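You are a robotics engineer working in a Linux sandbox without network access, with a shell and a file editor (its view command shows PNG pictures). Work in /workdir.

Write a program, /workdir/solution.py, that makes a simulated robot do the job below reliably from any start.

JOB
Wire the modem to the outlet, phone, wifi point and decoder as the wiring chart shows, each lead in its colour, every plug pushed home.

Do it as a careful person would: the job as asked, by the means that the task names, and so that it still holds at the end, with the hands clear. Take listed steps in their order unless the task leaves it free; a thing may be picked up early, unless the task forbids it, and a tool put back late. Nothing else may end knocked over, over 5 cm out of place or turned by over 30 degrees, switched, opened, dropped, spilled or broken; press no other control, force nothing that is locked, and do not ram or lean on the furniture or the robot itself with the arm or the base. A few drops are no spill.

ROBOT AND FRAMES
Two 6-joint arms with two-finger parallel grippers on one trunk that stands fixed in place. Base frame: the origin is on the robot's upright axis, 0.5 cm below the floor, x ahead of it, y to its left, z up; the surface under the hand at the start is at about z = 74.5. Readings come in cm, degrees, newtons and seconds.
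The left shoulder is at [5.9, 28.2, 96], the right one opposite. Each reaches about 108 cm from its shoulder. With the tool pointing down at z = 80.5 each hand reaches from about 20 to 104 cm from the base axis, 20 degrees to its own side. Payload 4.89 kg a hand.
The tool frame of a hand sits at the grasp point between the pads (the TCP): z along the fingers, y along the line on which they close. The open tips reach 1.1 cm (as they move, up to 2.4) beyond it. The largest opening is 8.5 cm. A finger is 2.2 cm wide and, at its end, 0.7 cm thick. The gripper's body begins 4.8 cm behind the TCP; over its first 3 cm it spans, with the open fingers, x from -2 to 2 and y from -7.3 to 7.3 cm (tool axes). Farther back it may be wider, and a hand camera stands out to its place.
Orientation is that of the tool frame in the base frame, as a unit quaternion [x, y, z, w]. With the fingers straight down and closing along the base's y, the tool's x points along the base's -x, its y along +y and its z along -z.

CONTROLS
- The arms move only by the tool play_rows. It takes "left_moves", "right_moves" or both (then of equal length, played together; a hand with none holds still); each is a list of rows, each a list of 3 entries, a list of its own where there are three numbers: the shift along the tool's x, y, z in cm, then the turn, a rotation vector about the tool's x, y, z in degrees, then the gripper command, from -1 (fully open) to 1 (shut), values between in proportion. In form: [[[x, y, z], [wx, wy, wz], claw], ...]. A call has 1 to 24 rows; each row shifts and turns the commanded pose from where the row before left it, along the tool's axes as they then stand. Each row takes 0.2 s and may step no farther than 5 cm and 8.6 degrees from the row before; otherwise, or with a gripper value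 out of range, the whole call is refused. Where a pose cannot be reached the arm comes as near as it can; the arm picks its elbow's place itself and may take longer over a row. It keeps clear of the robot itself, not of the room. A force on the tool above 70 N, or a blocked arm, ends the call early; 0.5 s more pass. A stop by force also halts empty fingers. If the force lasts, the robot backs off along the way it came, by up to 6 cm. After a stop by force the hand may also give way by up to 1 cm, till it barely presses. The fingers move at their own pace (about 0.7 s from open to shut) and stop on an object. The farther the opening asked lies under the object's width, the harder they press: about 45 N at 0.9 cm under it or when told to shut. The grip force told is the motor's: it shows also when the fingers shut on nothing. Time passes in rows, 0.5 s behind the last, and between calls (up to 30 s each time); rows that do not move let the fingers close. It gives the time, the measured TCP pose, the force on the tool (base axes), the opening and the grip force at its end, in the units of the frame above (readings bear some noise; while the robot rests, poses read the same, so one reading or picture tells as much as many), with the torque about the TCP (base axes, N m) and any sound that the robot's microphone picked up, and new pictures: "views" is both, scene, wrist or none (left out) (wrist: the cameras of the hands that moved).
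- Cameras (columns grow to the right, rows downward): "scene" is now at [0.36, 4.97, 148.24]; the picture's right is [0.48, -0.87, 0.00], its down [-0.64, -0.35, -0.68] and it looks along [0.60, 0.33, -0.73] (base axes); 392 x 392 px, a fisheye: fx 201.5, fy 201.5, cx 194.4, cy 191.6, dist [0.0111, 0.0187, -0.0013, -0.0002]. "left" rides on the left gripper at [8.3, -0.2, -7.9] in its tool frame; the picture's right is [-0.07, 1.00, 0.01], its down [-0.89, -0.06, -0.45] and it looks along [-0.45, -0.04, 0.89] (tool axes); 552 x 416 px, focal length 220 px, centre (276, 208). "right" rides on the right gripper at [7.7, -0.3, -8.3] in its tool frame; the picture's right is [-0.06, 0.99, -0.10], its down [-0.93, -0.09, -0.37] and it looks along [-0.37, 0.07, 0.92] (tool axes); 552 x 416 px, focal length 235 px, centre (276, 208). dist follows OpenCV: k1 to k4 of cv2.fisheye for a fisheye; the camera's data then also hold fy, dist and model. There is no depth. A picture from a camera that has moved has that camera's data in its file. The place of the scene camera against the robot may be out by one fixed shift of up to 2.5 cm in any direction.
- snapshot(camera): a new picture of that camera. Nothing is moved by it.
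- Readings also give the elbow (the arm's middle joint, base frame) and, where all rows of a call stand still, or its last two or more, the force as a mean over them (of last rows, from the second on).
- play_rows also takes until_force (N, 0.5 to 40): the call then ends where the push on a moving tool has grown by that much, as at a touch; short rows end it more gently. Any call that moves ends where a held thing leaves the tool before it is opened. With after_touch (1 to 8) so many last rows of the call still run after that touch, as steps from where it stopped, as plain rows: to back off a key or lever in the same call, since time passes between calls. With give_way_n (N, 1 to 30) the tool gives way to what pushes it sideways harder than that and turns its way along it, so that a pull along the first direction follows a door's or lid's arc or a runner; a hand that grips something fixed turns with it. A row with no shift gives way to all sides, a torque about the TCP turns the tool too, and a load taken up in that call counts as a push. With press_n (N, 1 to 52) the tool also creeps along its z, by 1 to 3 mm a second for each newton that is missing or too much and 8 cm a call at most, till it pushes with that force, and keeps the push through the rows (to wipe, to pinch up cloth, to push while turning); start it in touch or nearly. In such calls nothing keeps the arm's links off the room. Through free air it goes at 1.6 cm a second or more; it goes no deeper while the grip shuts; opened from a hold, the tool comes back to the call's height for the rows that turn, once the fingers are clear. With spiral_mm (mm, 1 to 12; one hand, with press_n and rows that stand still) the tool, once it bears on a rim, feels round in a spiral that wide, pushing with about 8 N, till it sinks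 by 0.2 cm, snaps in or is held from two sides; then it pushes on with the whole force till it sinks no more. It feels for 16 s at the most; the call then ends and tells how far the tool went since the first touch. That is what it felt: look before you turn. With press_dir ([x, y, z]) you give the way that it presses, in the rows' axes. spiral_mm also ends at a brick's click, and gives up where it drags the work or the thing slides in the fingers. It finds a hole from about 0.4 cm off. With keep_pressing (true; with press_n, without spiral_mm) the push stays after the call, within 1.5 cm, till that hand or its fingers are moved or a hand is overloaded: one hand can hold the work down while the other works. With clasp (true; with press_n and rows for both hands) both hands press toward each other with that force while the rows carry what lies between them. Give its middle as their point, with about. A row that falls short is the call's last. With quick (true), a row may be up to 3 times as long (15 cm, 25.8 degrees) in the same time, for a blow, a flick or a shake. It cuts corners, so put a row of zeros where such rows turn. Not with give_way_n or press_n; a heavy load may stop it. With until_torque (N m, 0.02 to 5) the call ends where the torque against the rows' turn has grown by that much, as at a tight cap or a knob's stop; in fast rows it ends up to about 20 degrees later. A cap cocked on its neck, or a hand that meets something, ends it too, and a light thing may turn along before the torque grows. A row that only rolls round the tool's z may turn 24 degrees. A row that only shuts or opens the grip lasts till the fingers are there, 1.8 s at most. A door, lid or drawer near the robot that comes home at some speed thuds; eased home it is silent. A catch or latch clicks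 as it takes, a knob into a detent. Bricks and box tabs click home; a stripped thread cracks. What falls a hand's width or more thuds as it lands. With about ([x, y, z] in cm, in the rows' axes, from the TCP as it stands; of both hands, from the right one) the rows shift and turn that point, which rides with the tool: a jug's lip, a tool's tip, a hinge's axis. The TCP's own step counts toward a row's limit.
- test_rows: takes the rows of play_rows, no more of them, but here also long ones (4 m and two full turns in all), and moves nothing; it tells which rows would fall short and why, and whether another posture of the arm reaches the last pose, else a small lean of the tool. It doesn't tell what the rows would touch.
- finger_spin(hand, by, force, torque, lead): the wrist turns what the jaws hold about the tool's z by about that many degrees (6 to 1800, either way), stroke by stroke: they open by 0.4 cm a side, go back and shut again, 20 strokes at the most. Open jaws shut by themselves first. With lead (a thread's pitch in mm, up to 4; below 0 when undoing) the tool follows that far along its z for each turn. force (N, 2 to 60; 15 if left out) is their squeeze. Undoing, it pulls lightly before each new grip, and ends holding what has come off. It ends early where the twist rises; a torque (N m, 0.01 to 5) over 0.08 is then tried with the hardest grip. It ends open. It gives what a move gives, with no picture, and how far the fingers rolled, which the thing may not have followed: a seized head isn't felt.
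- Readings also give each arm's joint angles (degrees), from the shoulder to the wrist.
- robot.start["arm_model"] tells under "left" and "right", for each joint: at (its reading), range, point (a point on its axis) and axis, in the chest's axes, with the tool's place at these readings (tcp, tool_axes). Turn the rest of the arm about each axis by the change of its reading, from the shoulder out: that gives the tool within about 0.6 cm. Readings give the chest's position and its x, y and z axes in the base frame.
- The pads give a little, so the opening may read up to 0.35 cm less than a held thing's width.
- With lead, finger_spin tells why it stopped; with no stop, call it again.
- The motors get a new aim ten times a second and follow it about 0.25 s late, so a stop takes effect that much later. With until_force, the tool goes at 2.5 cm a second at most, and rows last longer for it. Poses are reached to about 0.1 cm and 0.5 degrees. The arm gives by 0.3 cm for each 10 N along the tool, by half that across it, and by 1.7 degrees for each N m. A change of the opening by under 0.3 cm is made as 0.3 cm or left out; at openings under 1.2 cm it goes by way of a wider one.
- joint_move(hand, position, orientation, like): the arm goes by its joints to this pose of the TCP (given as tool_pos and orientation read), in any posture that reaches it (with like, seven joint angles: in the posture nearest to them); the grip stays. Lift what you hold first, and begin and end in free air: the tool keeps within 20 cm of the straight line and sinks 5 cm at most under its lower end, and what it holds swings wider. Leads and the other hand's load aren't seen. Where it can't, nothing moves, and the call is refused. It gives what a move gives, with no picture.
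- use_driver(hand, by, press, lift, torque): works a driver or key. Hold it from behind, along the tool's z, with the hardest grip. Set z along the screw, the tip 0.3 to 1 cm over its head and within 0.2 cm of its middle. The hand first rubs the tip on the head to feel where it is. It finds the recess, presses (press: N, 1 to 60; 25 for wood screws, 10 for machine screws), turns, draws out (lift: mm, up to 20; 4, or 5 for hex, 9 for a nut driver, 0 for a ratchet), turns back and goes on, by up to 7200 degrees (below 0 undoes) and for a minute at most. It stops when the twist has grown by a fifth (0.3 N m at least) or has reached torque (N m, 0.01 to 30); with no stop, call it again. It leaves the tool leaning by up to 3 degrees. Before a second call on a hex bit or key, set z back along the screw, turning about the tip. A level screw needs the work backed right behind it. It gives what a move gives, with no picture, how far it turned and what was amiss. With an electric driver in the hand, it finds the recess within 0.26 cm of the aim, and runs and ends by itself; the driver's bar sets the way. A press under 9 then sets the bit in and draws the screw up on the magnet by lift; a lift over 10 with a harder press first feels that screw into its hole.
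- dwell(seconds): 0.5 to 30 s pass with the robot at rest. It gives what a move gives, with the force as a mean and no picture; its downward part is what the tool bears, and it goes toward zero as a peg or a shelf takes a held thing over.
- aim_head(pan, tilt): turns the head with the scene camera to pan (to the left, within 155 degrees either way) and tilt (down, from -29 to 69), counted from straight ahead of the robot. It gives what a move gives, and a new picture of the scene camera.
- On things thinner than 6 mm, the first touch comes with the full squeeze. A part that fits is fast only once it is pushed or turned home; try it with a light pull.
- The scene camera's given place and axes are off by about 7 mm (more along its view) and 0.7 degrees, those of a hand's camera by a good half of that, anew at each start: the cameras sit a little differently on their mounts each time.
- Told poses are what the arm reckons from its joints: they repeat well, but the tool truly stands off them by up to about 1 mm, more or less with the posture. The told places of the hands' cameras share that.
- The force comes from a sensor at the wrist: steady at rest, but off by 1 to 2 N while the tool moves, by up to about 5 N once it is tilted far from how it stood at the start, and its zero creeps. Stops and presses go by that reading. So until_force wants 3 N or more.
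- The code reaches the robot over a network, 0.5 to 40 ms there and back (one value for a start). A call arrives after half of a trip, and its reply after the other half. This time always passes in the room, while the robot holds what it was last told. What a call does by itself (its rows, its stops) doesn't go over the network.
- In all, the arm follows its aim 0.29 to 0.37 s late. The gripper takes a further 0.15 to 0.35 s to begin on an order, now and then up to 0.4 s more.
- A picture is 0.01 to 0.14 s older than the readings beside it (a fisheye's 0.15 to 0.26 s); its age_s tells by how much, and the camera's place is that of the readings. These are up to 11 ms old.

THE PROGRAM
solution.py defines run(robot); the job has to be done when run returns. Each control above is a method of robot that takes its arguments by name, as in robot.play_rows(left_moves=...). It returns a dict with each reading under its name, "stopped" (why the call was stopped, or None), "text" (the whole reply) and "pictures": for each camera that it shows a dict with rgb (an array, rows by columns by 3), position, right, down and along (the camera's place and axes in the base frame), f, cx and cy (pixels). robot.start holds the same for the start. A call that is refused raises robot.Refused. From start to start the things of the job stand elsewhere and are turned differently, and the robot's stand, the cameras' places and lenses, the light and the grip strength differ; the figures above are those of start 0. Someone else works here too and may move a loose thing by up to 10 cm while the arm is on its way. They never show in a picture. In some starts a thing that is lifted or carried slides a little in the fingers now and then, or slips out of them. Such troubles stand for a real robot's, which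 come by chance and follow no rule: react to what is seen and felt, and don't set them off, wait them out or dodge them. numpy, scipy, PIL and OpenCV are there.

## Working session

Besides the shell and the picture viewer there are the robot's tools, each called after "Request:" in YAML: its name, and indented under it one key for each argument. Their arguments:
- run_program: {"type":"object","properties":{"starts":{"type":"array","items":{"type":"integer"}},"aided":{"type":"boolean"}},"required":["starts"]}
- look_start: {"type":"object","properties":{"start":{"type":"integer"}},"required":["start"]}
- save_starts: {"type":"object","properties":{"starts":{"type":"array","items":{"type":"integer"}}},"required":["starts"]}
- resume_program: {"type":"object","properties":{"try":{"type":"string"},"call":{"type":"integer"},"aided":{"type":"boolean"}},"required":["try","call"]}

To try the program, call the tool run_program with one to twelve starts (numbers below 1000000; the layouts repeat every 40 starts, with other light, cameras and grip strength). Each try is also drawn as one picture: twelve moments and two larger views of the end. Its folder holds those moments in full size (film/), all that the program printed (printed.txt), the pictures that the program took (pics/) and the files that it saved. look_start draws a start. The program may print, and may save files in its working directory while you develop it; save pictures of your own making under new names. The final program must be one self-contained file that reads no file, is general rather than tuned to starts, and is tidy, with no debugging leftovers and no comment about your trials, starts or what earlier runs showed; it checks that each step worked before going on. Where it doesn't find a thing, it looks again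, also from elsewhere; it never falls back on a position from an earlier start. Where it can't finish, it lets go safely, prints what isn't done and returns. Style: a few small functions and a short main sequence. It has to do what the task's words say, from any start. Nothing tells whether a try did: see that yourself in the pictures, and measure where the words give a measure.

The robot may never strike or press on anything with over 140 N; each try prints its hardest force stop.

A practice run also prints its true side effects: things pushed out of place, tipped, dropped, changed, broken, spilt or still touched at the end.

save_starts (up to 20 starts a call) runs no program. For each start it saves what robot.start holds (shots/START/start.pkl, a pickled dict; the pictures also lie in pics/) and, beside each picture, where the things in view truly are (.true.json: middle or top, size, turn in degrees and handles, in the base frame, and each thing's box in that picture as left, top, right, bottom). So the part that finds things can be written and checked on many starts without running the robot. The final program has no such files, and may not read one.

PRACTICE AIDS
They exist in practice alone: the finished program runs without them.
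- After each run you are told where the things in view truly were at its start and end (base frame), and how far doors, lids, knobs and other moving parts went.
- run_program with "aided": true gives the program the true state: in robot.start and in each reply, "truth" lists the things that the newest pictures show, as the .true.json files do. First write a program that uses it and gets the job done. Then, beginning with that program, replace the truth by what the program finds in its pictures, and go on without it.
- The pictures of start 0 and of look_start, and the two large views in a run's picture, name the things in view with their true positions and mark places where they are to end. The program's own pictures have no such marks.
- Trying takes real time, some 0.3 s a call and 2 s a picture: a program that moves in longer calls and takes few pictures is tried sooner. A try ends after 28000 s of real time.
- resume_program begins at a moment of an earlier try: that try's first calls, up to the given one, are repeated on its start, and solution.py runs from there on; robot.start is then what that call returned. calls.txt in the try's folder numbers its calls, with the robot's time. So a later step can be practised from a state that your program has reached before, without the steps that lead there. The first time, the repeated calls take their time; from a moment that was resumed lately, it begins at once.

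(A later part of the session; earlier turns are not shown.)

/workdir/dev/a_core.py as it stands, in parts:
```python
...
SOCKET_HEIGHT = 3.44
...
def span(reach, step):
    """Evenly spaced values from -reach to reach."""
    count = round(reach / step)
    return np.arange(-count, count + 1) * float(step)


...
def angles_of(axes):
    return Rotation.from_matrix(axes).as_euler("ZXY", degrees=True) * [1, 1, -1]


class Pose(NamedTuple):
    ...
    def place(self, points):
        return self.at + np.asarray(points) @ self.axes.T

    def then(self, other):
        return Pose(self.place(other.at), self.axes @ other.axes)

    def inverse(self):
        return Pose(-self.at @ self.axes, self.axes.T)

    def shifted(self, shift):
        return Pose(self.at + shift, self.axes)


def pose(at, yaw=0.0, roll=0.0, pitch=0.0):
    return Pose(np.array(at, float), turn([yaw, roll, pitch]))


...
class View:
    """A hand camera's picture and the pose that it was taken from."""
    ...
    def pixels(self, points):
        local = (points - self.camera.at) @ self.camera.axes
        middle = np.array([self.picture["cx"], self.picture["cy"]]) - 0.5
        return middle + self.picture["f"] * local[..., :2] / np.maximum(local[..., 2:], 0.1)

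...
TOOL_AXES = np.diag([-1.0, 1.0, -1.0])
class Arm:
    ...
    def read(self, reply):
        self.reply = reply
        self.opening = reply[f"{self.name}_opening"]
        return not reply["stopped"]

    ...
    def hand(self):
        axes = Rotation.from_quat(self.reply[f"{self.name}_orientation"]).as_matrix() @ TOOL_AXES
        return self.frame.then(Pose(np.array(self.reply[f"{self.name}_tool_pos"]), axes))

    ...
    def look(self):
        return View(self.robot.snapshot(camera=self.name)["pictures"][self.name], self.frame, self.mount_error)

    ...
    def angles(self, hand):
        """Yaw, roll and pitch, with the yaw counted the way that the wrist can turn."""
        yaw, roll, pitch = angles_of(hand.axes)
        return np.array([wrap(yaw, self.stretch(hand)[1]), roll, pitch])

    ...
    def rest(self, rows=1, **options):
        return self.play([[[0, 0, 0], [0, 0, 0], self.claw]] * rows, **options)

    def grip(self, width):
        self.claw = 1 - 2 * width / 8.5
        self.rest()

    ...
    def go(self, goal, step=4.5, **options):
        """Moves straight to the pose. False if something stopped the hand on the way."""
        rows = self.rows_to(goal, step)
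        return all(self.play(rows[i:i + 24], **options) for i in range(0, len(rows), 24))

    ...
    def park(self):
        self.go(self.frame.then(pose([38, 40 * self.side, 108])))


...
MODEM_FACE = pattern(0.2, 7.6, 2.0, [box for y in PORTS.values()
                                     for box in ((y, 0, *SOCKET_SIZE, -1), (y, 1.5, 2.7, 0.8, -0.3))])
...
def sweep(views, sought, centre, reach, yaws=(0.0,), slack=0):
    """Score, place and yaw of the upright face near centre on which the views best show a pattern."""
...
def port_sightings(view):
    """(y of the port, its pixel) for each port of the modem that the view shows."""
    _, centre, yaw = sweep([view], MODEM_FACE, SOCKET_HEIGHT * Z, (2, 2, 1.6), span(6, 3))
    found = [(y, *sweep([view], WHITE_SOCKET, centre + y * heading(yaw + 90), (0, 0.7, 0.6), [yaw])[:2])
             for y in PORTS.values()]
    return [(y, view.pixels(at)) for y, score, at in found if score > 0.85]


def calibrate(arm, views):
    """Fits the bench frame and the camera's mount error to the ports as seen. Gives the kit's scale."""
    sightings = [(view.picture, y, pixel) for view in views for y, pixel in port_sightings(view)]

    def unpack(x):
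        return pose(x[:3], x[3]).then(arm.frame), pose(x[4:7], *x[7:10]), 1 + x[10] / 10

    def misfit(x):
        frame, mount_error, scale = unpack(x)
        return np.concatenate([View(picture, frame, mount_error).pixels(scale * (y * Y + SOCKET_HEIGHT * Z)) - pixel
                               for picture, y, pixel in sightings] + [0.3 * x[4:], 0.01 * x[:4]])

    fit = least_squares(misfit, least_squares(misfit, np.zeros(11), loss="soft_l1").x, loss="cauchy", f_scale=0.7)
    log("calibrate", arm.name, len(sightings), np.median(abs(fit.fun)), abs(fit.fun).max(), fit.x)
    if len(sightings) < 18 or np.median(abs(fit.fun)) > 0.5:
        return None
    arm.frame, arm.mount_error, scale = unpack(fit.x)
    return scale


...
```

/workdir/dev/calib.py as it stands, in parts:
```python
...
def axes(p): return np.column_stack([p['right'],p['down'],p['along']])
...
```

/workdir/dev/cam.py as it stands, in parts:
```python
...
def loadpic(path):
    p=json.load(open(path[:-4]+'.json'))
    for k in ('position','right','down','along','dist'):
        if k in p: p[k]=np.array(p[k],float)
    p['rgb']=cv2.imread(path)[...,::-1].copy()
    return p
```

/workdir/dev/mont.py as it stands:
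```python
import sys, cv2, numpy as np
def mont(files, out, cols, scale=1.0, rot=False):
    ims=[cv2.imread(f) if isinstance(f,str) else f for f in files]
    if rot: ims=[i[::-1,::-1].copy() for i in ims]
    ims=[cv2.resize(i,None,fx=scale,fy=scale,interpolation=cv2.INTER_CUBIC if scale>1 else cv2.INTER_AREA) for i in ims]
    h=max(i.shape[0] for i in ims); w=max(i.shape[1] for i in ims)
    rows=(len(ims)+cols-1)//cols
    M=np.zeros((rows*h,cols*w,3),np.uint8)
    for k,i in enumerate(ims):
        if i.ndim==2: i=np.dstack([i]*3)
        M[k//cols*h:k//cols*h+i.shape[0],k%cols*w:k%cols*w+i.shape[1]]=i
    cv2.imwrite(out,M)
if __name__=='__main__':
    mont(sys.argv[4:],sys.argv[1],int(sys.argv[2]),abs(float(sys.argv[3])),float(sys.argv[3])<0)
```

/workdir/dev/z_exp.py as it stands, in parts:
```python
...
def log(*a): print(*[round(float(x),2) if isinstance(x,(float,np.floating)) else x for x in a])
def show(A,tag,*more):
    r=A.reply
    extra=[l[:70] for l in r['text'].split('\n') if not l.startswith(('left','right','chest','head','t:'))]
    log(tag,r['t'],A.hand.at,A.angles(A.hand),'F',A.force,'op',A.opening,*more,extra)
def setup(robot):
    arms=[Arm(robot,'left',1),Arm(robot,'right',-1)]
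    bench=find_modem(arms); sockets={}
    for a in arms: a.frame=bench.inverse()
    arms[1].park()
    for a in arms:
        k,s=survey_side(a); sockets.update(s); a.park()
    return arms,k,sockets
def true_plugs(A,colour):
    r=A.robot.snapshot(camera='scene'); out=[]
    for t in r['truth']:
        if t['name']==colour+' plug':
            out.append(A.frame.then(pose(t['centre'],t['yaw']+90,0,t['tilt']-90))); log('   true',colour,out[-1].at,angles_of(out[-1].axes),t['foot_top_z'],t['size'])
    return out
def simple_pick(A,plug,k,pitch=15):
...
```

View /workdir/v/a.png

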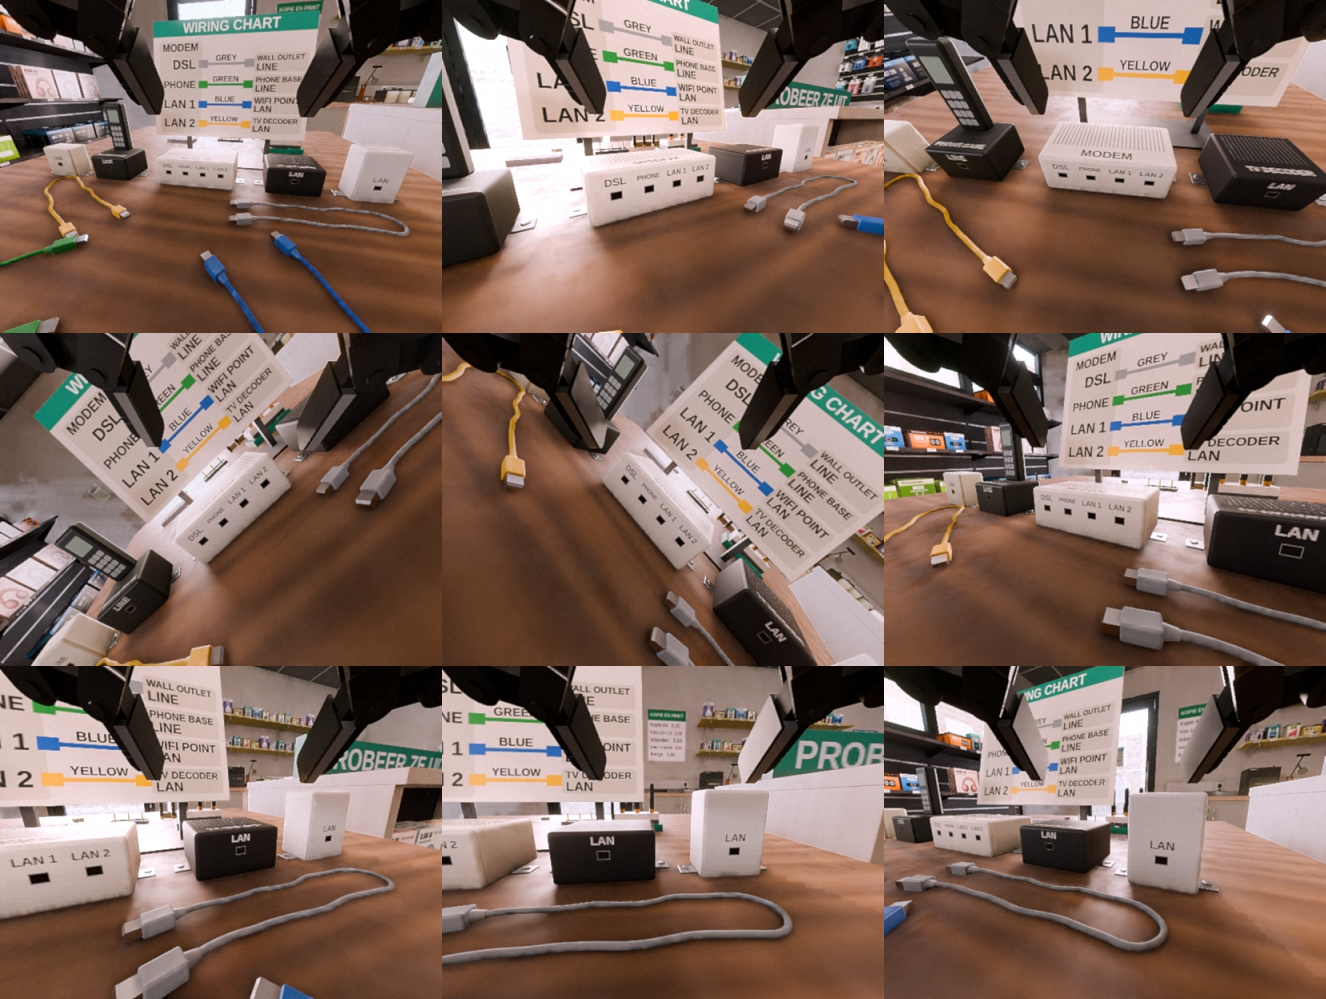

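```bash
cd /workdir/dev; cat > t5.py <<'E'
import glob,numpy as np
from cam import loadpic
import a_core as C
from a_core import *
C.log=print
np.set_printoptions(suppress=True,precision=2,linewidth=170)
F=pose(np.array([82.07,-4.01,78.2])-3.44*Z,4).inverse()
for f in sorted(glob.glob('../runs/007_start26/pics/*right.png'))[3:12]:
    v=View(loadpic(f),F,pose([0,0,0]))
    print(sweep([v], MODEM_FACE, SOCKET_HEIGHT * Z, (2, 2, 1.6), span(6, 3)), [(y,p-v.pixels(y*Y+3.44*Z)) for y,p in port_sightings(v)])
E
python3 t5.py
```

```text
(np.float32(0.87747777), array([-0.4 ,  0.  ,  3.64]), np.float64(0.0)) [(6.0, array([ 1.63, -0.29])), (2.0, array([ 1.14, -0.33])), (-2.0, array([ 0.46, -0.39])), (-6.0, array([-0.11, -0.44]))]
(np.float32(0.88219094), array([-0.8 ,  0.4 ,  3.64]), np.float64(0.0)) [(6.0, array([ 2.11, -1.77])), (2.0, array([-0.01, -1.23])), (-2.0, array([-1.53, -0.83])), (-6.0, array([-2.43, -0.57]))]
(np.float32(0.85480267), array([-0.4 ,  0.  ,  3.84]), np.float64(0.0)) [(6.0, array([ 1.62, -0.2 ])), (2.0, array([ 0.36, -0.16])), (-2.0, array([-1.06, -0.12])), (-6.0, array([-2.62, -0.09]))]
(np.float32(0.881359), array([-0.8 ,  0.  ,  3.44]), np.float64(0.0)) [(6.0, array([-0.7 , -3.63])), (2.0, array([-1.62, -2.83])), (-2.0, array([-2.62, -1.63])), (-6.0, array([-3.46, -0.91]))]
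(np.float32(0.8680693), array([-0.8 ,  0.  ,  4.04]), np.float64(0.0)) [(6.0, array([1.57, 3.46])), (2.0, array([0.7 , 2.52])), (-2.0, array([-0.27,  1.83])), (-6.0, array([-1.35,  0.67]))]
(np.float32(0.8804882), array([-0.4 , -0.2 ,  3.64]), np.float64(0.0)) [(6.0, array([1.99, 0.2 ])), (2.0, array([1.11, 0.03])), (-2.0, array([-0.07,  0.07])), (-6.0, array([-1.41, -0.16]))]
(np.float32(0.30661356), array([ 1.78, -2.2 ,  2.64]), np.float64(-6.0)) [(2.0, array([-62.88,   7.58])), (-2.0, array([-54.82,   6.33]))]
(np.float32(0.11205216), array([0.17, 1.59, 2.24]), np.float64(-6.0)) []
(np.float32(0.88668716), array([-1.2 , -1.4 ,  3.84]), np.float64(0.0)) [(6.0, array([4.72, 0.32])), (2.0, array([4.32, 0.46])), (-2.0, array([3.92, 0.4 ])), (-6.0, array([3.4 , 0.33]))]
```

```bash
cd /workdir/dev; python3 - <<'E'
s=open('a_core.py').read()
s=s.replace('''    """(y of the port, its pixel) for each port of the modem that the view shows."""
    _, centre, yaw = sweep(''','''    """(y of the port, its pixel) for each port of the modem, if the view shows its whole face."""
    whole, centre, yaw = sweep(''')
s=s.replace("for y, score, at in found if score > 0.85]","for y, score, at in found if whole > 0.65 and score > 0.85]")
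s=s.replace("if len(sightings) < 18 or np.median(abs(fit.fun)) > 0.5:","if len(sightings) < 18 or np.percentile(abs(fit.fun), 90) > 0.7 or abs(fit.x[4:]).max() > 2:")
open('a_core.py','w').write(s)
s=open('z_exp.py').read()
s=s.replace("l[:70]","l[:110]").replace("'F',A.force,","'F',A.force,'T',A.frame.axes@r[A.name+'_wrist_torque'],")
open('z_exp.py','w').write(s)
E
cat a_core.py z_exp.py > ../solution.py; cat >> ../solution.py <<'E'
def run(robot):
    arms,k,S=setup(robot)
    robot.aim_head(pan=0,tilt=45)
    for col,a,b in (('green','PHONE','phone'),('blue','LAN 1','wifi point')):
        for name in (a,b):
            A=arms[0] if S[b][1]>0 else arms[1]
            P=[p for p in true_plugs(A,col) if not (p.at[2]>2.5 and p.at[0]>-2)]
            if not P: continue
            if len(P)==2:
                d=P[0].axes[:,1]+P[1].axes[:,1]
                P.sort(key=lambda p:-(p.at@d)*np.sign(S[a][1]-S[b][1]))
            held=simple_pick(A,P[0],k)
            if A.opening<1: A.park(); continue
            G=pose(S[name]-2.33*k*X).then(held.inverse()); G=pose(G.at,0,0,angles_of(G.axes)[2]); G.at[1]=S[name][1]
            A.go(G.shifted([-5,0,4]),until_force=5)
            A.go(G.shifted([-.7,0,0])); A.look()
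            A.go(G.shifted([1.5,0,0]),.15,until_force=5); show(A,'touch',A.hand.at-G.at)
            for f in (8,14,20,26,32,40,50):
                A.rest(2,press_n=f,keep_pressing=True,press_dir=(TOOL_AXES@A.hand.axes.T@X).tolist()); show(A,f'  p{f}',A.hand.at-G.at)
            A.look()
            A.rest(2,press_n=1,press_dir=(TOOL_AXES@A.hand.axes.T@X).tolist()); show(A,f'  ease',A.hand.at-G.at)
            A.go(A.hand.shifted([-.5,0,0]),.05,until_force=3); show(A,f'  pull',A.hand.at-G.at)
            A.grip(2.4); A.go(A.hand.shifted([-1,0,10]))
            A.go(pose([-22,S[name][1]/2,24])); A.look(); A.park()
    for c in ('green','blue'): true_plugs(A,c)
E
```

```text
(no output)
```

Request:
run_program:
  starts: [1,26]
  aided: true

```text
start 1: the program ran to its end; ended at 241 s after 148 calls; force stops 0; side effects: none; picture: runs/008_start1/film.png
truly, at the start (base frame, cm): grey lead middle [74.9, -15.4, 73.5]; grey plug middle [74.3, 0.7, 73.8], turned -7.0 degrees; grey plug middle [83.3, -4.0, 73.8], turned -16.0 degrees; green lead middle [64.7, 23.5, 73.5]; green plug middle [67.8, 9.2, 73.8], turned -159.0 degrees; green plug middle [71.9, 10.8, 73.8], turned -159.0 degrees; blue lead middle [65.8, -3.8, 73.5]; blue plug middle [57.4, 8.2, 73.8], turned 27.0 degrees; blue plug middle [61.3, 10.2, 73.8], turned 27.0 degrees; yellow lead middle [64.6, 40.2, 73.5]; yellow plug middle [68.3, 25.3, 73.8], turned -160.0 degrees; yellow plug middle [76.3, 30.9, 73.8], turned -140.0 degrees
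truly, at the end (base frame, cm): grey lead middle [77.0, -16.5, 73.5]; grey plug middle [82.6, -2.9, 73.8], turned -19.0 degrees; grey plug middle [83.8, -4.1, 73.8], turned -23.0 degrees; green lead middle [68.2, 22.2, 74.7]; green plug middle [78.3, 34.0, 76.5], turned -79.0 degrees; green plug middle [82.0, 14.9, 76.5], turned -80.0 degrees; blue lead middle [80.6, -8.0, 76.1]; blue plug middle [82.8, 10.9, 76.6], turned -77.0 degrees; blue plug middle [89.4, -22.9, 76.5], turned -79.0 degrees; yellow lead middle [64.6, 40.2, 73.5]; yellow plug middle [68.3, 25.3, 73.8], turned -160.0 degrees; yellow plug middle [76.3, 30.9, 73.8], turned -140.0 degrees
  ease 178.9 [-2.1  -1.96  5.39] [-0.24 -0.24 14.53] F [-8.45 -3.02  0.9 ] T [-0.07  0.28 -0.01] op 1.43 [ 1.39  0.03 -0.04] []
  pull 181.0 [-2.12 -1.96  5.38] [-0.26 -0.39 14.86] F [-0.26  0.25  0.2 ] T [-0.03  0.04 -0.01] op 1.43 [ 1.37  0.03 -0.05] ['stopped in row 8 (right hand): the force on the tool changed by as much as was asked; the commanded pose now l']
   true blue [-1.16 -1.94  3.4 ] [-0.2  0.   2. ] [75.8, 77.2] [1.4, 1.3, 4.7]
   true blue [-20.97   7.69   0.7 ] [108.8   0.   -0. ] [73.1, 74.5] [1.4, 1.3, 4.7]
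held 198.5 [-20.57   6.53   2.65] [108.58   0.03  15.4 ] F [0.16 0.27 0.7 ] T [-0.08  0.03  0.01] op 1.43 []
touch 222.7 [ -3.24 -36.53   5.38] [-0.34 -0.22 15.69] F [ 1.06 -0.31  0.5 ] T [ 0.11 -0.11  0.  ] op 1.43 [ 0.38 -0.04  0.02] ['stopped in row 10 (right hand): the force on the tool changed by as much as was asked; the commanded pose now ']
  p8 223.8 [ -3.04 -36.53   5.38] [-0.32 -0.09 15.47] F [-7.38  0.85  4.  ] T [ 0.09 -0.08  0.  ] op 1.43 [ 0.58 -0.04  0.02] []
  p14 224.9 [ -2.91 -36.49   5.41] [-0.33 -0.09 15.45] F [-10.2    0.49   4.7 ] T [ 0.12 -0.    0.02] op 1.43 [ 0.71 -0.    0.05] []
  p20 226.0 [ -2.68 -36.52   5.41] [-0.35 -0.2  15.44] F [-9.61 -0.14  4.  ] T [ 0.07 -0.07 -0.02] op 1.43 [ 0.95 -0.03  0.05] []
  p26 227.1 [ -2.43 -36.53   5.42] [-0.23 -0.18 15.1 ] F [-19.59  -1.12   5.7 ] T [0.12 0.06 0.08] op 1.43 [ 1.19 -0.04  0.06] ['heard: snap']
  p32 228.2 [ -2.41 -36.53   5.43] [-0.11 -0.15 14.65] F [-31.79   0.08   7.3 ] T [0.12 0.21 0.09] op 1.43 [ 1.21 -0.04  0.07] []
  p40 229.3 [ -2.38 -36.53   5.41] [-0.26 -0.32 14.16] F [-37.4   -0.95   8.1 ] T [0.06 0.4  0.08] op 1.43 [ 1.24 -0.04  0.05] []
  p50 230.4 [ -2.3  -36.5    5.37] [-0.26 -0.24 13.36] F [-46.26   0.09   9.4 ] T [0.09 0.65 0.06] op 1.43 [ 1.32 -0.01  0.01] []
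  ease 231.5 [ -2.36 -36.52   5.33] [-0.23 -0.18 15.1 ] F [-7.8  -0.29  2.9 ] T [0.2  0.17 0.07] op 1.43 [ 1.26 -0.03 -0.03] []
  pull 232.7 [ -2.37 -36.52   5.33] [-0.23 -0.19 15.22] F [-0.8  -0.96  1.  ] T [ 0.19 -0.05  0.02] op 1.43 [ 1.25 -0.03 -0.03] ['stopped in row 3 (right hand): the force on the tool changed by as much as was asked; the commanded pose now l']
   true green [-1.11 21.49  3.4 ] [-0.2  0.   2. ] [75.8, 77.2] [1.4, 1.3, 4.7]
   true green [-1.19  2.04  3.4 ] [-1.2  0.   1. ] [75.8, 77.2] [1.4, 1.3, 4.7]
   true blue [-1.18 -2.04  3.5 ] [ 1.8  0.  -0. ] [75.9, 77.2] [1.4, 1.3, 4.7]
   true blue [ -1.27 -36.48   3.4 ] [-0.2  0.   2. ] [75.8, 77.2] [1.4, 1.3, 4.7]

start 26: the program ran to its end; ended at 115 s after 82 calls; force stops 0; side effects: none; picture: runs/008_start26/film.png
truly, at the start (base frame, cm): grey lead middle [77.5, -29.9, 75.0]; grey plug middle [72.9, -16.0, 75.4], turned 19.0 degrees; grey plug middle [77.3, -15.3, 75.4], turned 14.0 degrees; green lead middle [48.9, 15.1, 75.0]; green plug middle [53.3, 0.2, 75.4], turned -145.0 degrees; green plug middle [61.7, 6.9, 75.4], turned -140.0 degrees; blue lead middle [55.3, -27.3, 75.0]; blue plug middle [63.4, -13.7, 75.4], turned -39.0 degrees; blue plug middle [69.0, -22.2, 75.4], turned -46.0 degrees; yellow lead middle [72.5, 20.5, 75.0]; yellow plug middle [63.7, 9.2, 75.4], turned 158.0 degrees; yellow plug middle [69.5, 5.3, 75.4], turned 161.0 degrees
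truly, at the end (base frame, cm): grey lead middle [77.5, -29.9, 75.0]; grey plug middle [72.9, -16.0, 75.4], turned 19.0 degrees; grey plug middle [77.3, -15.3, 75.4], turned 14.0 degrees; green lead middle [48.9, 15.1, 75.0]; green plug middle [53.3, 0.2, 75.4], turned -145.0 degrees; green plug middle [61.7, 6.9, 75.4], turned -140.0 degrees; blue lead middle [65.4, -8.8, 75.5]; blue plug middle [72.2, 4.1, 75.4], turned -46.0 degrees; blue plug middle [81.1, -5.8, 78.1], turned -86.0 degrees; yellow lead middle [72.5, 20.5, 75.0]; yellow plug middle [63.7, 9.2, 75.4], turned 158.0 degrees; yellow plug middle [69.5, 5.4, 75.4], turned 161.0 degrees
calibrate right 28 0.09 0.37 [ 0.09 -0.34  0.1  -0.36  0.35 -0.23  0.78 -0.07 -0.22  0.01  0.05]
decoder 0.83 0.89 [ -0.   -21.5    3.47] 3.46
wifi point 0.89 0.97 [ -0.06 -36.54   3.44] 3.46
   true blue [-14.33 -17.48   0.74] [39.64  0.   -0.  ] [74.7, 76.0] [1.4, 1.3, 4.7]
held 71.5 [-15.22 -18.24   2.68] [39.43 -0.2  15.27] F [ 0.38 -0.23  1.3 ] T [0.01 0.03 0.  ] op 1.45 []
touch 84.6 [-3.04 -2.04  5.49] [ 0.15 -0.04 15.64] F [ 1.49 -0.21  0.8 ] T [-0.01 -0.09  0.  ] op 1.45 [ 0.47 -0.02  0.09] ['stopped in row 11 (right hand): the force on the tool changed by as much as was asked; the commanded pose now ']
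  p8 85.6 [-2.83 -2.    5.48] [-0.11 -0.22 15.17] F [-7.41 -2.44  1.9 ] T [-0.18  0.03 -0.13] op 1.45 [0.68 0.01 0.08] []
  p14 86.6 [-2.72 -2.02  5.48] [ 0.01 -0.23 14.94] F [-10.95  -2.88   2.9 ] T [-0.15  0.06 -0.12] op 1.45 [ 0.79 -0.01  0.08] []
  p20 87.6 [-2.51 -2.02  5.5 ] [ 0.01 -0.23 14.94] F [-11.76  -2.92   3.  ] T [-0.13  0.16 -0.11] op 1.45 [ 1.   -0.01  0.1 ] []
  p26 88.6 [-2.21 -2.03  5.5 ] [-0.11 -0.2  14.71] F [-19.18  -4.26   2.6 ] T [-0.04  0.11 -0.17] op 1.45 [ 1.3  -0.02  0.1 ] ['heard: snap']
  p32 89.6 [-2.19 -2.02  5.51] [-0.01 -0.32 14.48] F [-30.76  -4.88   4.5 ] T [-0.11  0.1  -0.15] op 1.45 [ 1.32 -0.01  0.11] []
  p40 90.6 [-2.16 -2.02  5.5 ] [-0.01 -0.3  13.9 ] F [-38.84  -5.67   5.8 ] T [-0.1   0.3  -0.14] op 1.45 [ 1.35 -0.01  0.1 ] []
  p50 91.6 [-2.07 -1.99  5.45] [-0.02 -0.38 13.08] F [-45.97  -8.33   8.2 ] T [-0.13  0.79 -0.16] op 1.45 [1.44 0.02 0.05] []
  ease 92.6 [-2.15 -2.    5.39] [ 0.02 -0.11 14.83] F [-8.17 -3.19  1.2 ] T [-0.02  0.21 -0.08] op 1.45 [ 1.36  0.01 -0.01] []
  pull 93.8 [-2.16 -2.    5.38] [-0.01 -0.34 15.05] F [-1.03 -0.32  1.5 ] T [-0.03  0.07 -0.02] op 1.45 [ 1.35  0.01 -0.02] ['stopped in row 4 (right hand): the force on the tool changed by as much as was asked; the commanded pose now l']
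   true blue [-9.05  8.29  0.74] [38.64  0.   -0.  ] [74.7, 76.0] [1.4, 1.3, 4.7]
   true blue [-1.02 -2.05  3.44] [-0.36  0.    2.  ] [77.3, 78.8] [1.4, 1.3, 4.7]
held 109.4 [-9.95  7.5   3.91] [38.64  0.12 15.37] F [-0.19 -1.19  1.4 ] T [0.13 0.01 0.03] op 0.0 []
   true green [-28.28   6.05   0.74] [-59.36   0.    -0.  ] [74.7, 76.0] [1.4, 1.3, 4.7]
   true green [-19.4   12.09   0.74] [-54.36   0.    -0.  ] [74.7, 76.0] [1.4, 1.3, 4.7]
   true blue [-9.14  8.5   0.74] [39.64  0.   -0.  ] [74.7, 76.0] [1.4, 1.3, 4.7]
   true blue [-1.02 -2.05  3.44] [-0.36  0.    2.  ] [77.4, 78.8] [1.4, 1.3, 4.7]
```

```bash
cd /workdir; grep -E "snap|touch|p50" runs/008_start1/printed.txt | cut -c1-150; python3 dev/mont.py v/a.png 3 -0.8 $(ls runs/008_start1/pics/*{left,right}.png | sort | tail -12)
```

```text
touch 84.0 [-3.38  2.04  5.43] [ 0.1  -0.25 15.34] F [ 0.81 -1.08  0.1 ] T [ 0.03 -0.06 -0.02] op 1.43 [ 0.17  0.05 -0.03] ['stopped in row 8 (left ha
  p26 88.5 [-2.29  1.98  5.47] [ 0.07  0.51 14.71] F [-17.12   0.54   3.8 ] T [0.03 0.15 0.01] op 1.43 [ 1.25 -0.01  0.01] ['heard: snap']
  p50 91.8 [-2.11  1.94  5.43] [ 0.06  0.69 12.88] F [-45.43   4.83   7.4 ] T [0.08 0.73 0.06] op 1.4 [ 1.43 -0.05 -0.03] []
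touch 128.7 [-3.04 21.53  5.34] [-0.22  0.06 15.01] F [ 2.04 -0.51 -2.  ] T [-0.01 -0.07  0.01] op 1.4 [ 0.47 -0.01 -0.08] ['stopped in row 10 (left h
  p26 133.1 [-2.23 21.49  5.39] [-0.11  0.12 14.2 ] F [-21.28   0.14   4.1 ] T [-0.03  0.09  0.1 ] op 1.43 [ 1.28 -0.05 -0.03] ['heard: snap']
  p50 136.4 [-2.11 21.47  5.36] [-0.23  0.18 12.48] F [-45.21   1.32   6.8 ] T [-0.01  0.71  0.11] op 1.43 [ 1.4  -0.07 -0.06] []
touch 170.1 [-3.05 -2.01  5.47] [-0.3   0.18 15.02] F [ 1.73 -0.55 -0.5 ] T [0.11 0.01 0.01] op 1.43 [ 0.45 -0.02  0.04] ['stopped in row 11 (right ha
  p26 174.5 [-2.2  -1.96  5.48] [-0.24 -0.24 14.53] F [-18.8   -3.82   2.8 ] T [-0.06  0.18 -0.04] op 1.43 [1.29 0.03 0.05] ['heard: snap']
  p50 177.8 [-2.04 -1.96  5.46] [-0.17 -0.55 12.87] F [-45.66  -9.72   6.8 ] T [-0.1   0.78 -0.05] op 1.43 [1.45 0.03 0.03] []
touch 222.7 [ -3.24 -36.53   5.38] [-0.34 -0.22 15.69] F [ 1.06 -0.31  0.5 ] T [ 0.11 -0.11  0.  ] op 1.43 [ 0.38 -0.04  0.02] ['stopped in row 10 (ri
  p26 227.1 [ -2.43 -36.53   5.42] [-0.23 -0.18 15.1 ] F [-19.59  -1.12   5.7 ] T [0.12 0.06 0.08] op 1.43 [ 1.19 -0.04  0.06] ['heard: snap']
  p50 230.4 [ -2.3  -36.5    5.37] [-0.26 -0.24 13.36] F [-46.26   0.09   9.4 ] T [0.09 0.65 0.06] op 1.43 [ 1.32 -0.01  0.01] []
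```

View /workdir/v/a.png

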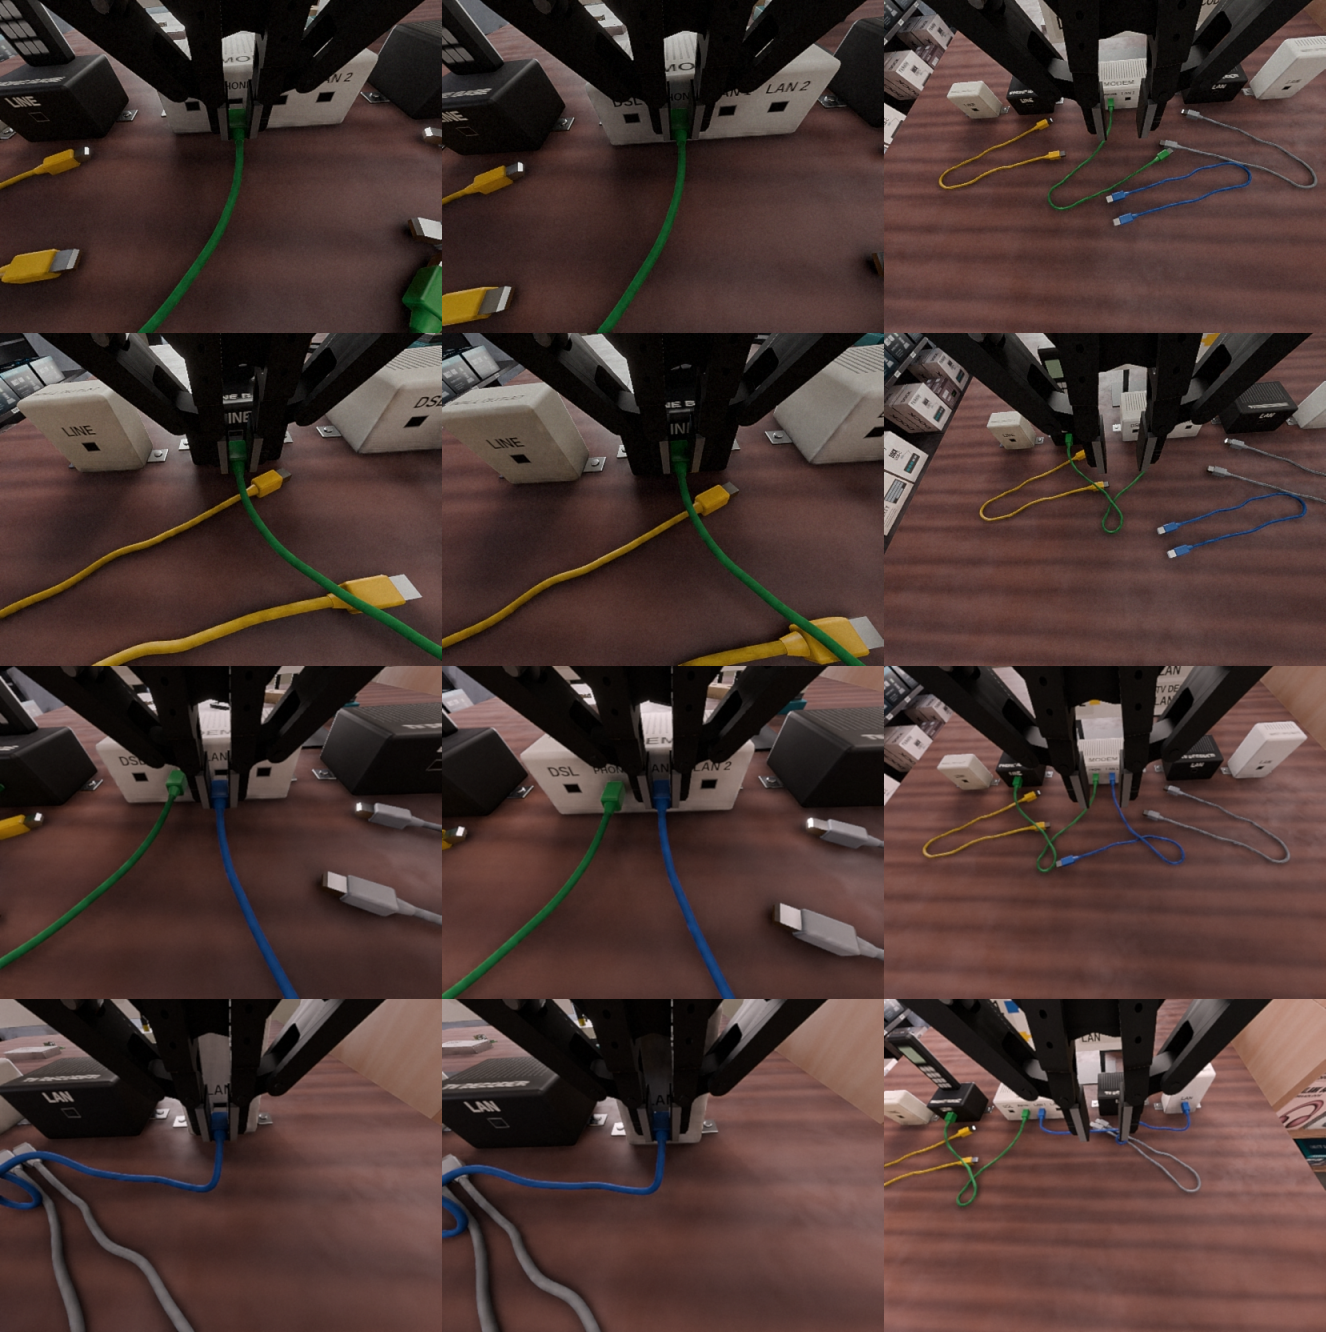

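```bash
cd /workdir/dev; cat a_core.py z_exp.py > ../solution.py; cat >> ../solution.py <<'E'
def near(A,col,at):
    r=A.robot.snapshot(camera=A.name)
    P=[A.frame.then(pose(t['centre'],t['yaw']+90,0,t['tilt']-90)) for t in r['truth'] if t['name']==col+' plug']
    T=[t for t in r['truth'] if t['name']==col+' plug']
    i=int(np.argmin([np.linalg.norm(p.at-at) for p in P])); log('   true',P[i].at,angles_of(P[i].axes),T[i]['foot_top_z']); return P[i]
def drag(A,p,shift,dyaw,f,yaw=None,pitch=0):
    A.claw=1
    H=pose(p.place([-.2,0,.68]),angles_of(p.axes)[0] if yaw is None else yaw,0,pitch).then(pose([0,0,2.4]))
    A.go(H.shifted(8*Z)); A.go(H.shifted(1*Z)); A.go(H.shifted(-1*Z),.2,until_force=3); show(A,'touch')
    a=A.angles(A.hand)
    A.go(pose(A.hand.at+shift,a[0]+dyaw,0,pitch),.5,press_n=f); show(A,'dragged')
    A.go(A.hand.shifted(8*Z)); A.grip(5)
    return p.at+shift
def run(robot):
    arms,k,S=setup(robot)
    robot.aim_head(pan=0,tilt=45)
    A=arms[0]
    p=min(true_plugs(A,'yellow'),key=lambda p:p.at[0])
    p=near(A,'yellow',drag(A,p,4*p.axes[:,1],0,3))
    p=near(A,'yellow',drag(A,p,-4*p.axes[:,1],0,8))
    p=near(A,'yellow',drag(A,p,4*p.axes[:,0],40,5))
    p=near(A,'yellow',drag(A,p,-4*p.axes[:,1],0,5,yaw=angles_of(p.axes)[0]+90,pitch=15))
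    A.park(); A=arms[1]
    p=min(true_plugs(A,'blue'),key=lambda p:p.at[0])
    for i in range(2):
        held=simple_pick(A,p,k)
        G=pose([-30,-4,2.2],70,60,0).then(held.inverse())
        A.go(G.shifted(5*Z)); A.go(G.shifted(-2*Z),.3,until_force=4); show(A,'down'); A.look()
        A.grip(3.5); A.look(); A.go(A.hand.shifted(6*A.hand.axes[:,2])); A.go(pose([-30,-4,10],70,0,15))
        p=near(A,'blue',np.array([-30,-4,0]))
    held=simple_pick(A,p,k); name='LAN 1'
    G=pose(S[name]-2.33*k*X).then(held.inverse()); G=pose(G.at,0,0,angles_of(G.axes)[2]); G.at[1]=S[name][1]
    A.go(G.shifted([-5,0,4]),until_force=5)
    A.go(G.shifted([-.7,0,0])); A.look()
    A.go(G.shifted([1.5,0,0]),.15,until_force=5); show(A,'touch',A.hand.at-G.at)
    for f in (14,26,40):
        A.rest(3,press_n=f,keep_pressing=True,press_dir=(TOOL_AXES@A.hand.axes.T@X).tolist()); show(A,f'  p{f}',A.hand.at-G.at)
    A.rest(2,press_n=1,press_dir=(TOOL_AXES@A.hand.axes.T@X).tolist())
    A.grip(2.4); A.go(A.hand.shifted([-1,0,10])); A.look()
E
```

```text
(no output)
```

Request:
run_program:
  starts: [1]
  aided: true

```text
start 1: the program ran to its end; ended at 197 s after 119 calls; force stops 0; side effects: none; picture: runs/009_start1/film.png
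truly, at the start (base frame, cm): grey lead middle [74.9, -15.4, 73.5]; grey plug middle [74.3, 0.7, 73.8], turned -7.0 degrees; grey plug middle [83.3, -4.0, 73.8], turned -16.0 degrees; green lead middle [64.7, 23.5, 73.5]; green plug middle [67.8, 9.2, 73.8], turned -159.0 degrees; green plug middle [71.9, 10.8, 73.8], turned -159.0 degrees; blue lead middle [65.8, -3.8, 73.5]; blue plug middle [57.4, 8.2, 73.8], turned 27.0 degrees; blue plug middle [61.3, 10.2, 73.8], turned 27.0 degrees; yellow lead middle [64.6, 40.2, 73.5]; yellow plug middle [68.3, 25.3, 73.8], turned -160.0 degrees; yellow plug middle [76.3, 30.9, 73.8], turned -140.0 degrees
truly, at the end (base frame, cm): grey lead middle [74.9, -15.5, 73.5]; grey plug middle [74.4, 0.6, 73.8], turned -7.0 degrees; grey plug middle [83.3, -4.0, 73.8], turned -16.0 degrees; green lead middle [64.3, 23.4, 73.5]; green plug middle [67.8, 9.2, 73.8], turned -159.0 degrees; green plug middle [71.9, 10.8, 73.8], turned -157.0 degrees; blue lead middle [66.7, 2.2, 74.0]; blue plug middle [82.8, 11.0, 76.5], turned -79.0 degrees; yellow lead middle [63.9, 38.2, 73.6]; yellow plug middle [68.1, 22.9, 73.9], turned -153.0 degrees; yellow plug middle [76.8, 30.6, 73.8], turned -139.0 degrees
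 true [-13.01  14.63   0.7 ] [-79.12   0.    -0.  ] [73.1, 74.5]
touch 96.1 [-13.05  14.77   3.78] [-79.11  -0.06   0.32] F [-0.1   0.02  0.5 ] T [ 0.01 -0.03  0.02] op 0.0 ['stopped in row 8 (left hand): the force on the tool changed by as much as was asked; the commanded pose now li']
dragged 98.8 [-12.28  10.91   3.79] [-38.89   0.31  -0.19] F [-0.15  2.37  6.2 ] T [ 0.11  0.03 -0.03] op 0.0 []
   true [-12.81  12.55   0.8 ] [-71.12   0.    -3.  ] [73.1, 74.7]
touch 108.5 [-13.48  12.54   3.86] [18.81  0.07 14.89] F [ 0.26 -0.76  0.1 ] T [0.05 0.01 0.04] op 0.0 ['stopped in row 8 (left hand): the force on the tool changed by as much as was asked; the commanded pose now li']
dragged 111.5 [-16.91  11.31   2.72] [18.8   0.04 15.  ] F [ 0.2  -0.55 -0.1 ] T [0.07 0.03 0.04] op 0.0 []
   true [-13.22  12.53   0.8 ] [-74.12   0.    -3.  ] [73.1, 74.7]
   true blue [-22.39   1.38   0.68] [105.95   0.    -0.  ] [73.1, 74.5] [1.4, 1.3, 4.7]
held 126.8 [-22.05   0.2    2.66] [106.    -0.24  15.25] F [-0.63  0.43  0.6 ] T [-0.11 -0.07 -0.02] op 1.43 []
down 136.6 [-28.82  -5.75   2.73] [70.07 59.62 15.23] F [ 1.12 -0.01  3.2 ] T [-0.22 -0.1   0.15] op 1.43 ['stopped in row 21 (right hand): the force on the tool changed by as much as was asked; the commanded pose now ']
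   true [-32.83  -3.52   0.68] [126.95   0.    -1.  ] [73.1, 74.5]
held 149.6 [-32.17  -4.49   2.64] [126.73  -0.05  14.56] F [-0.1   0.53  1.  ] T [-0.1  -0.02  0.02] op 1.43 []
down 160.2 [-28.91  -5.71   2.68] [69.42 59.88 15.05] F [ 1.57 -0.31  3.4 ] T [-0.17 -0.1   0.14] op 1.43 ['stopped in row 22 (right hand): the force on the tool changed by as much as was asked; the commanded pose now ']
   true [-32.02  -3.06   0.68] [112.95   0.    -1.  ] [73.1, 74.5]
held 172.8 [-31.54  -4.16   2.65] [113.05   0.21  14.85] F [0.14 0.18 1.3 ] T [-0.09  0.01  0.03] op 1.43 []
touch 188.9 [-2.94 -2.02  5.36] [-0.18 -0.13 15.92] F [-0.78 -0.36 -0.6 ] T [ 0.06 -0.    0.  ] op 1.43 [ 0.62 -0.02 -0.02] ['stopped in row 12 (right hand): the force on the tool changed by as much as was asked; the commanded pose now ']
  p14 190.2 [-2.71 -1.98  5.36] [-0.19 -0.2  15.46] F [-11.29  -1.97   1.8 ] T [ 0.    0.07 -0.05] op 1.43 [ 0.85  0.02 -0.02] []
  p26 191.5 [-2.34 -2.    5.38] [-0.09 -0.33 15.45] F [-17.87  -3.85   3.1 ] T [-0.01  0.21 -0.04] op 1.43 [ 1.23 -0.01  0.  ] ['heard: snap']
  p40 192.8 [-2.29 -2.    5.38] [-0.12 -0.47 14.51] F [-37.33  -6.97   5.5 ] T [-0.09  0.5  -0.05] op 1.43 [ 1.28 -0.01  0.  ] []
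```

```bash
cd /workdir; sed -n 8,24p runs/009_start1/printed.txt | cut -c1-130; python3 dev/mont.py v/a.png 3 -0.8 $(ls runs/009_start1/pics/*{left,right}.png | sort | tail -12)
```

```text
   true yellow [-12.56  14.85   0.7 ] [-81.12   0.    -0.  ] [73.1, 74.5] [1.4, 1.3, 4.7]
   true yellow [-3.63 18.8   0.7 ] [-61.12   0.    -0.  ] [73.1, 74.5] [1.4, 1.3, 4.7]
touch 74.2 [-12.61  15.05   3.76] [-81.08  -0.09   0.07] F [ 0.08 -0.12  0.8 ] T [0.   0.   0.02] op 0.0 ['stopped in row 8 (left 
dragged 76.9 [-8.68 15.67  3.23] [-81.08  -0.09   0.07] F [-0.31 -0.04 -0.2 ] T [-0.01 -0.06  0.  ] op 0.0 []
   true [-11.84  14.91   0.7 ] [-77.12   0.    -0.  ] [73.1, 74.5]
touch 85.2 [-11.86  15.08   3.75] [-77.04  -0.32  -0.07] F [-0.22 -0.06  0.2 ] T [-0.04 -0.07  0.02] op 0.0 ['stopped in row 8 (le
dragged 87.9 [-15.69  14.18   2.68] [-77.3    0.03  -0.16] F [-0.04  0.31 -0.4 ] T [-0.05 -0.01  0.02] op 0.0 []
   true [-13.01  14.63   0.7 ] [-79.12   0.    -0.  ] [73.1, 74.5]
touch 96.1 [-13.05  14.77   3.78] [-79.11  -0.06   0.32] F [-0.1   0.02  0.5 ] T [ 0.01 -0.03  0.02] op 0.0 ['stopped in row 8 (le
dragged 98.8 [-12.28  10.91   3.79] [-38.89   0.31  -0.19] F [-0.15  2.37  6.2 ] T [ 0.11  0.03 -0.03] op 0.0 []
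   true [-12.81  12.55   0.8 ] [-71.12   0.    -3.  ] [73.1, 74.7]
touch 108.5 [-13.48  12.54   3.86] [18.81  0.07 14.89] F [ 0.26 -0.76  0.1 ] T [0.05 0.01 0.04] op 0.0 ['stopped in row 8 (left ha
dragged 111.5 [-16.91  11.31   2.72] [18.8   0.04 15.  ] F [ 0.2  -0.55 -0.1 ] T [0.07 0.03 0.04] op 0.0 []
   true [-13.22  12.53   0.8 ] [-74.12   0.    -3.  ] [73.1, 74.7]
   true blue [-22.39   1.38   0.68] [105.95   0.    -0.  ] [73.1, 74.5] [1.4, 1.3, 4.7]
held 126.8 [-22.05   0.2    2.66] [106.    -0.24  15.25] F [-0.63  0.43  0.6 ] T [-0.11 -0.07 -0.02] op 1.43 []
down 136.6 [-28.82  -5.75   2.73] [70.07 59.62 15.23] F [ 1.12 -0.01  3.2 ] T [-0.22 -0.1   0.15] op 1.43 ['stopped in row 21 (rig
```

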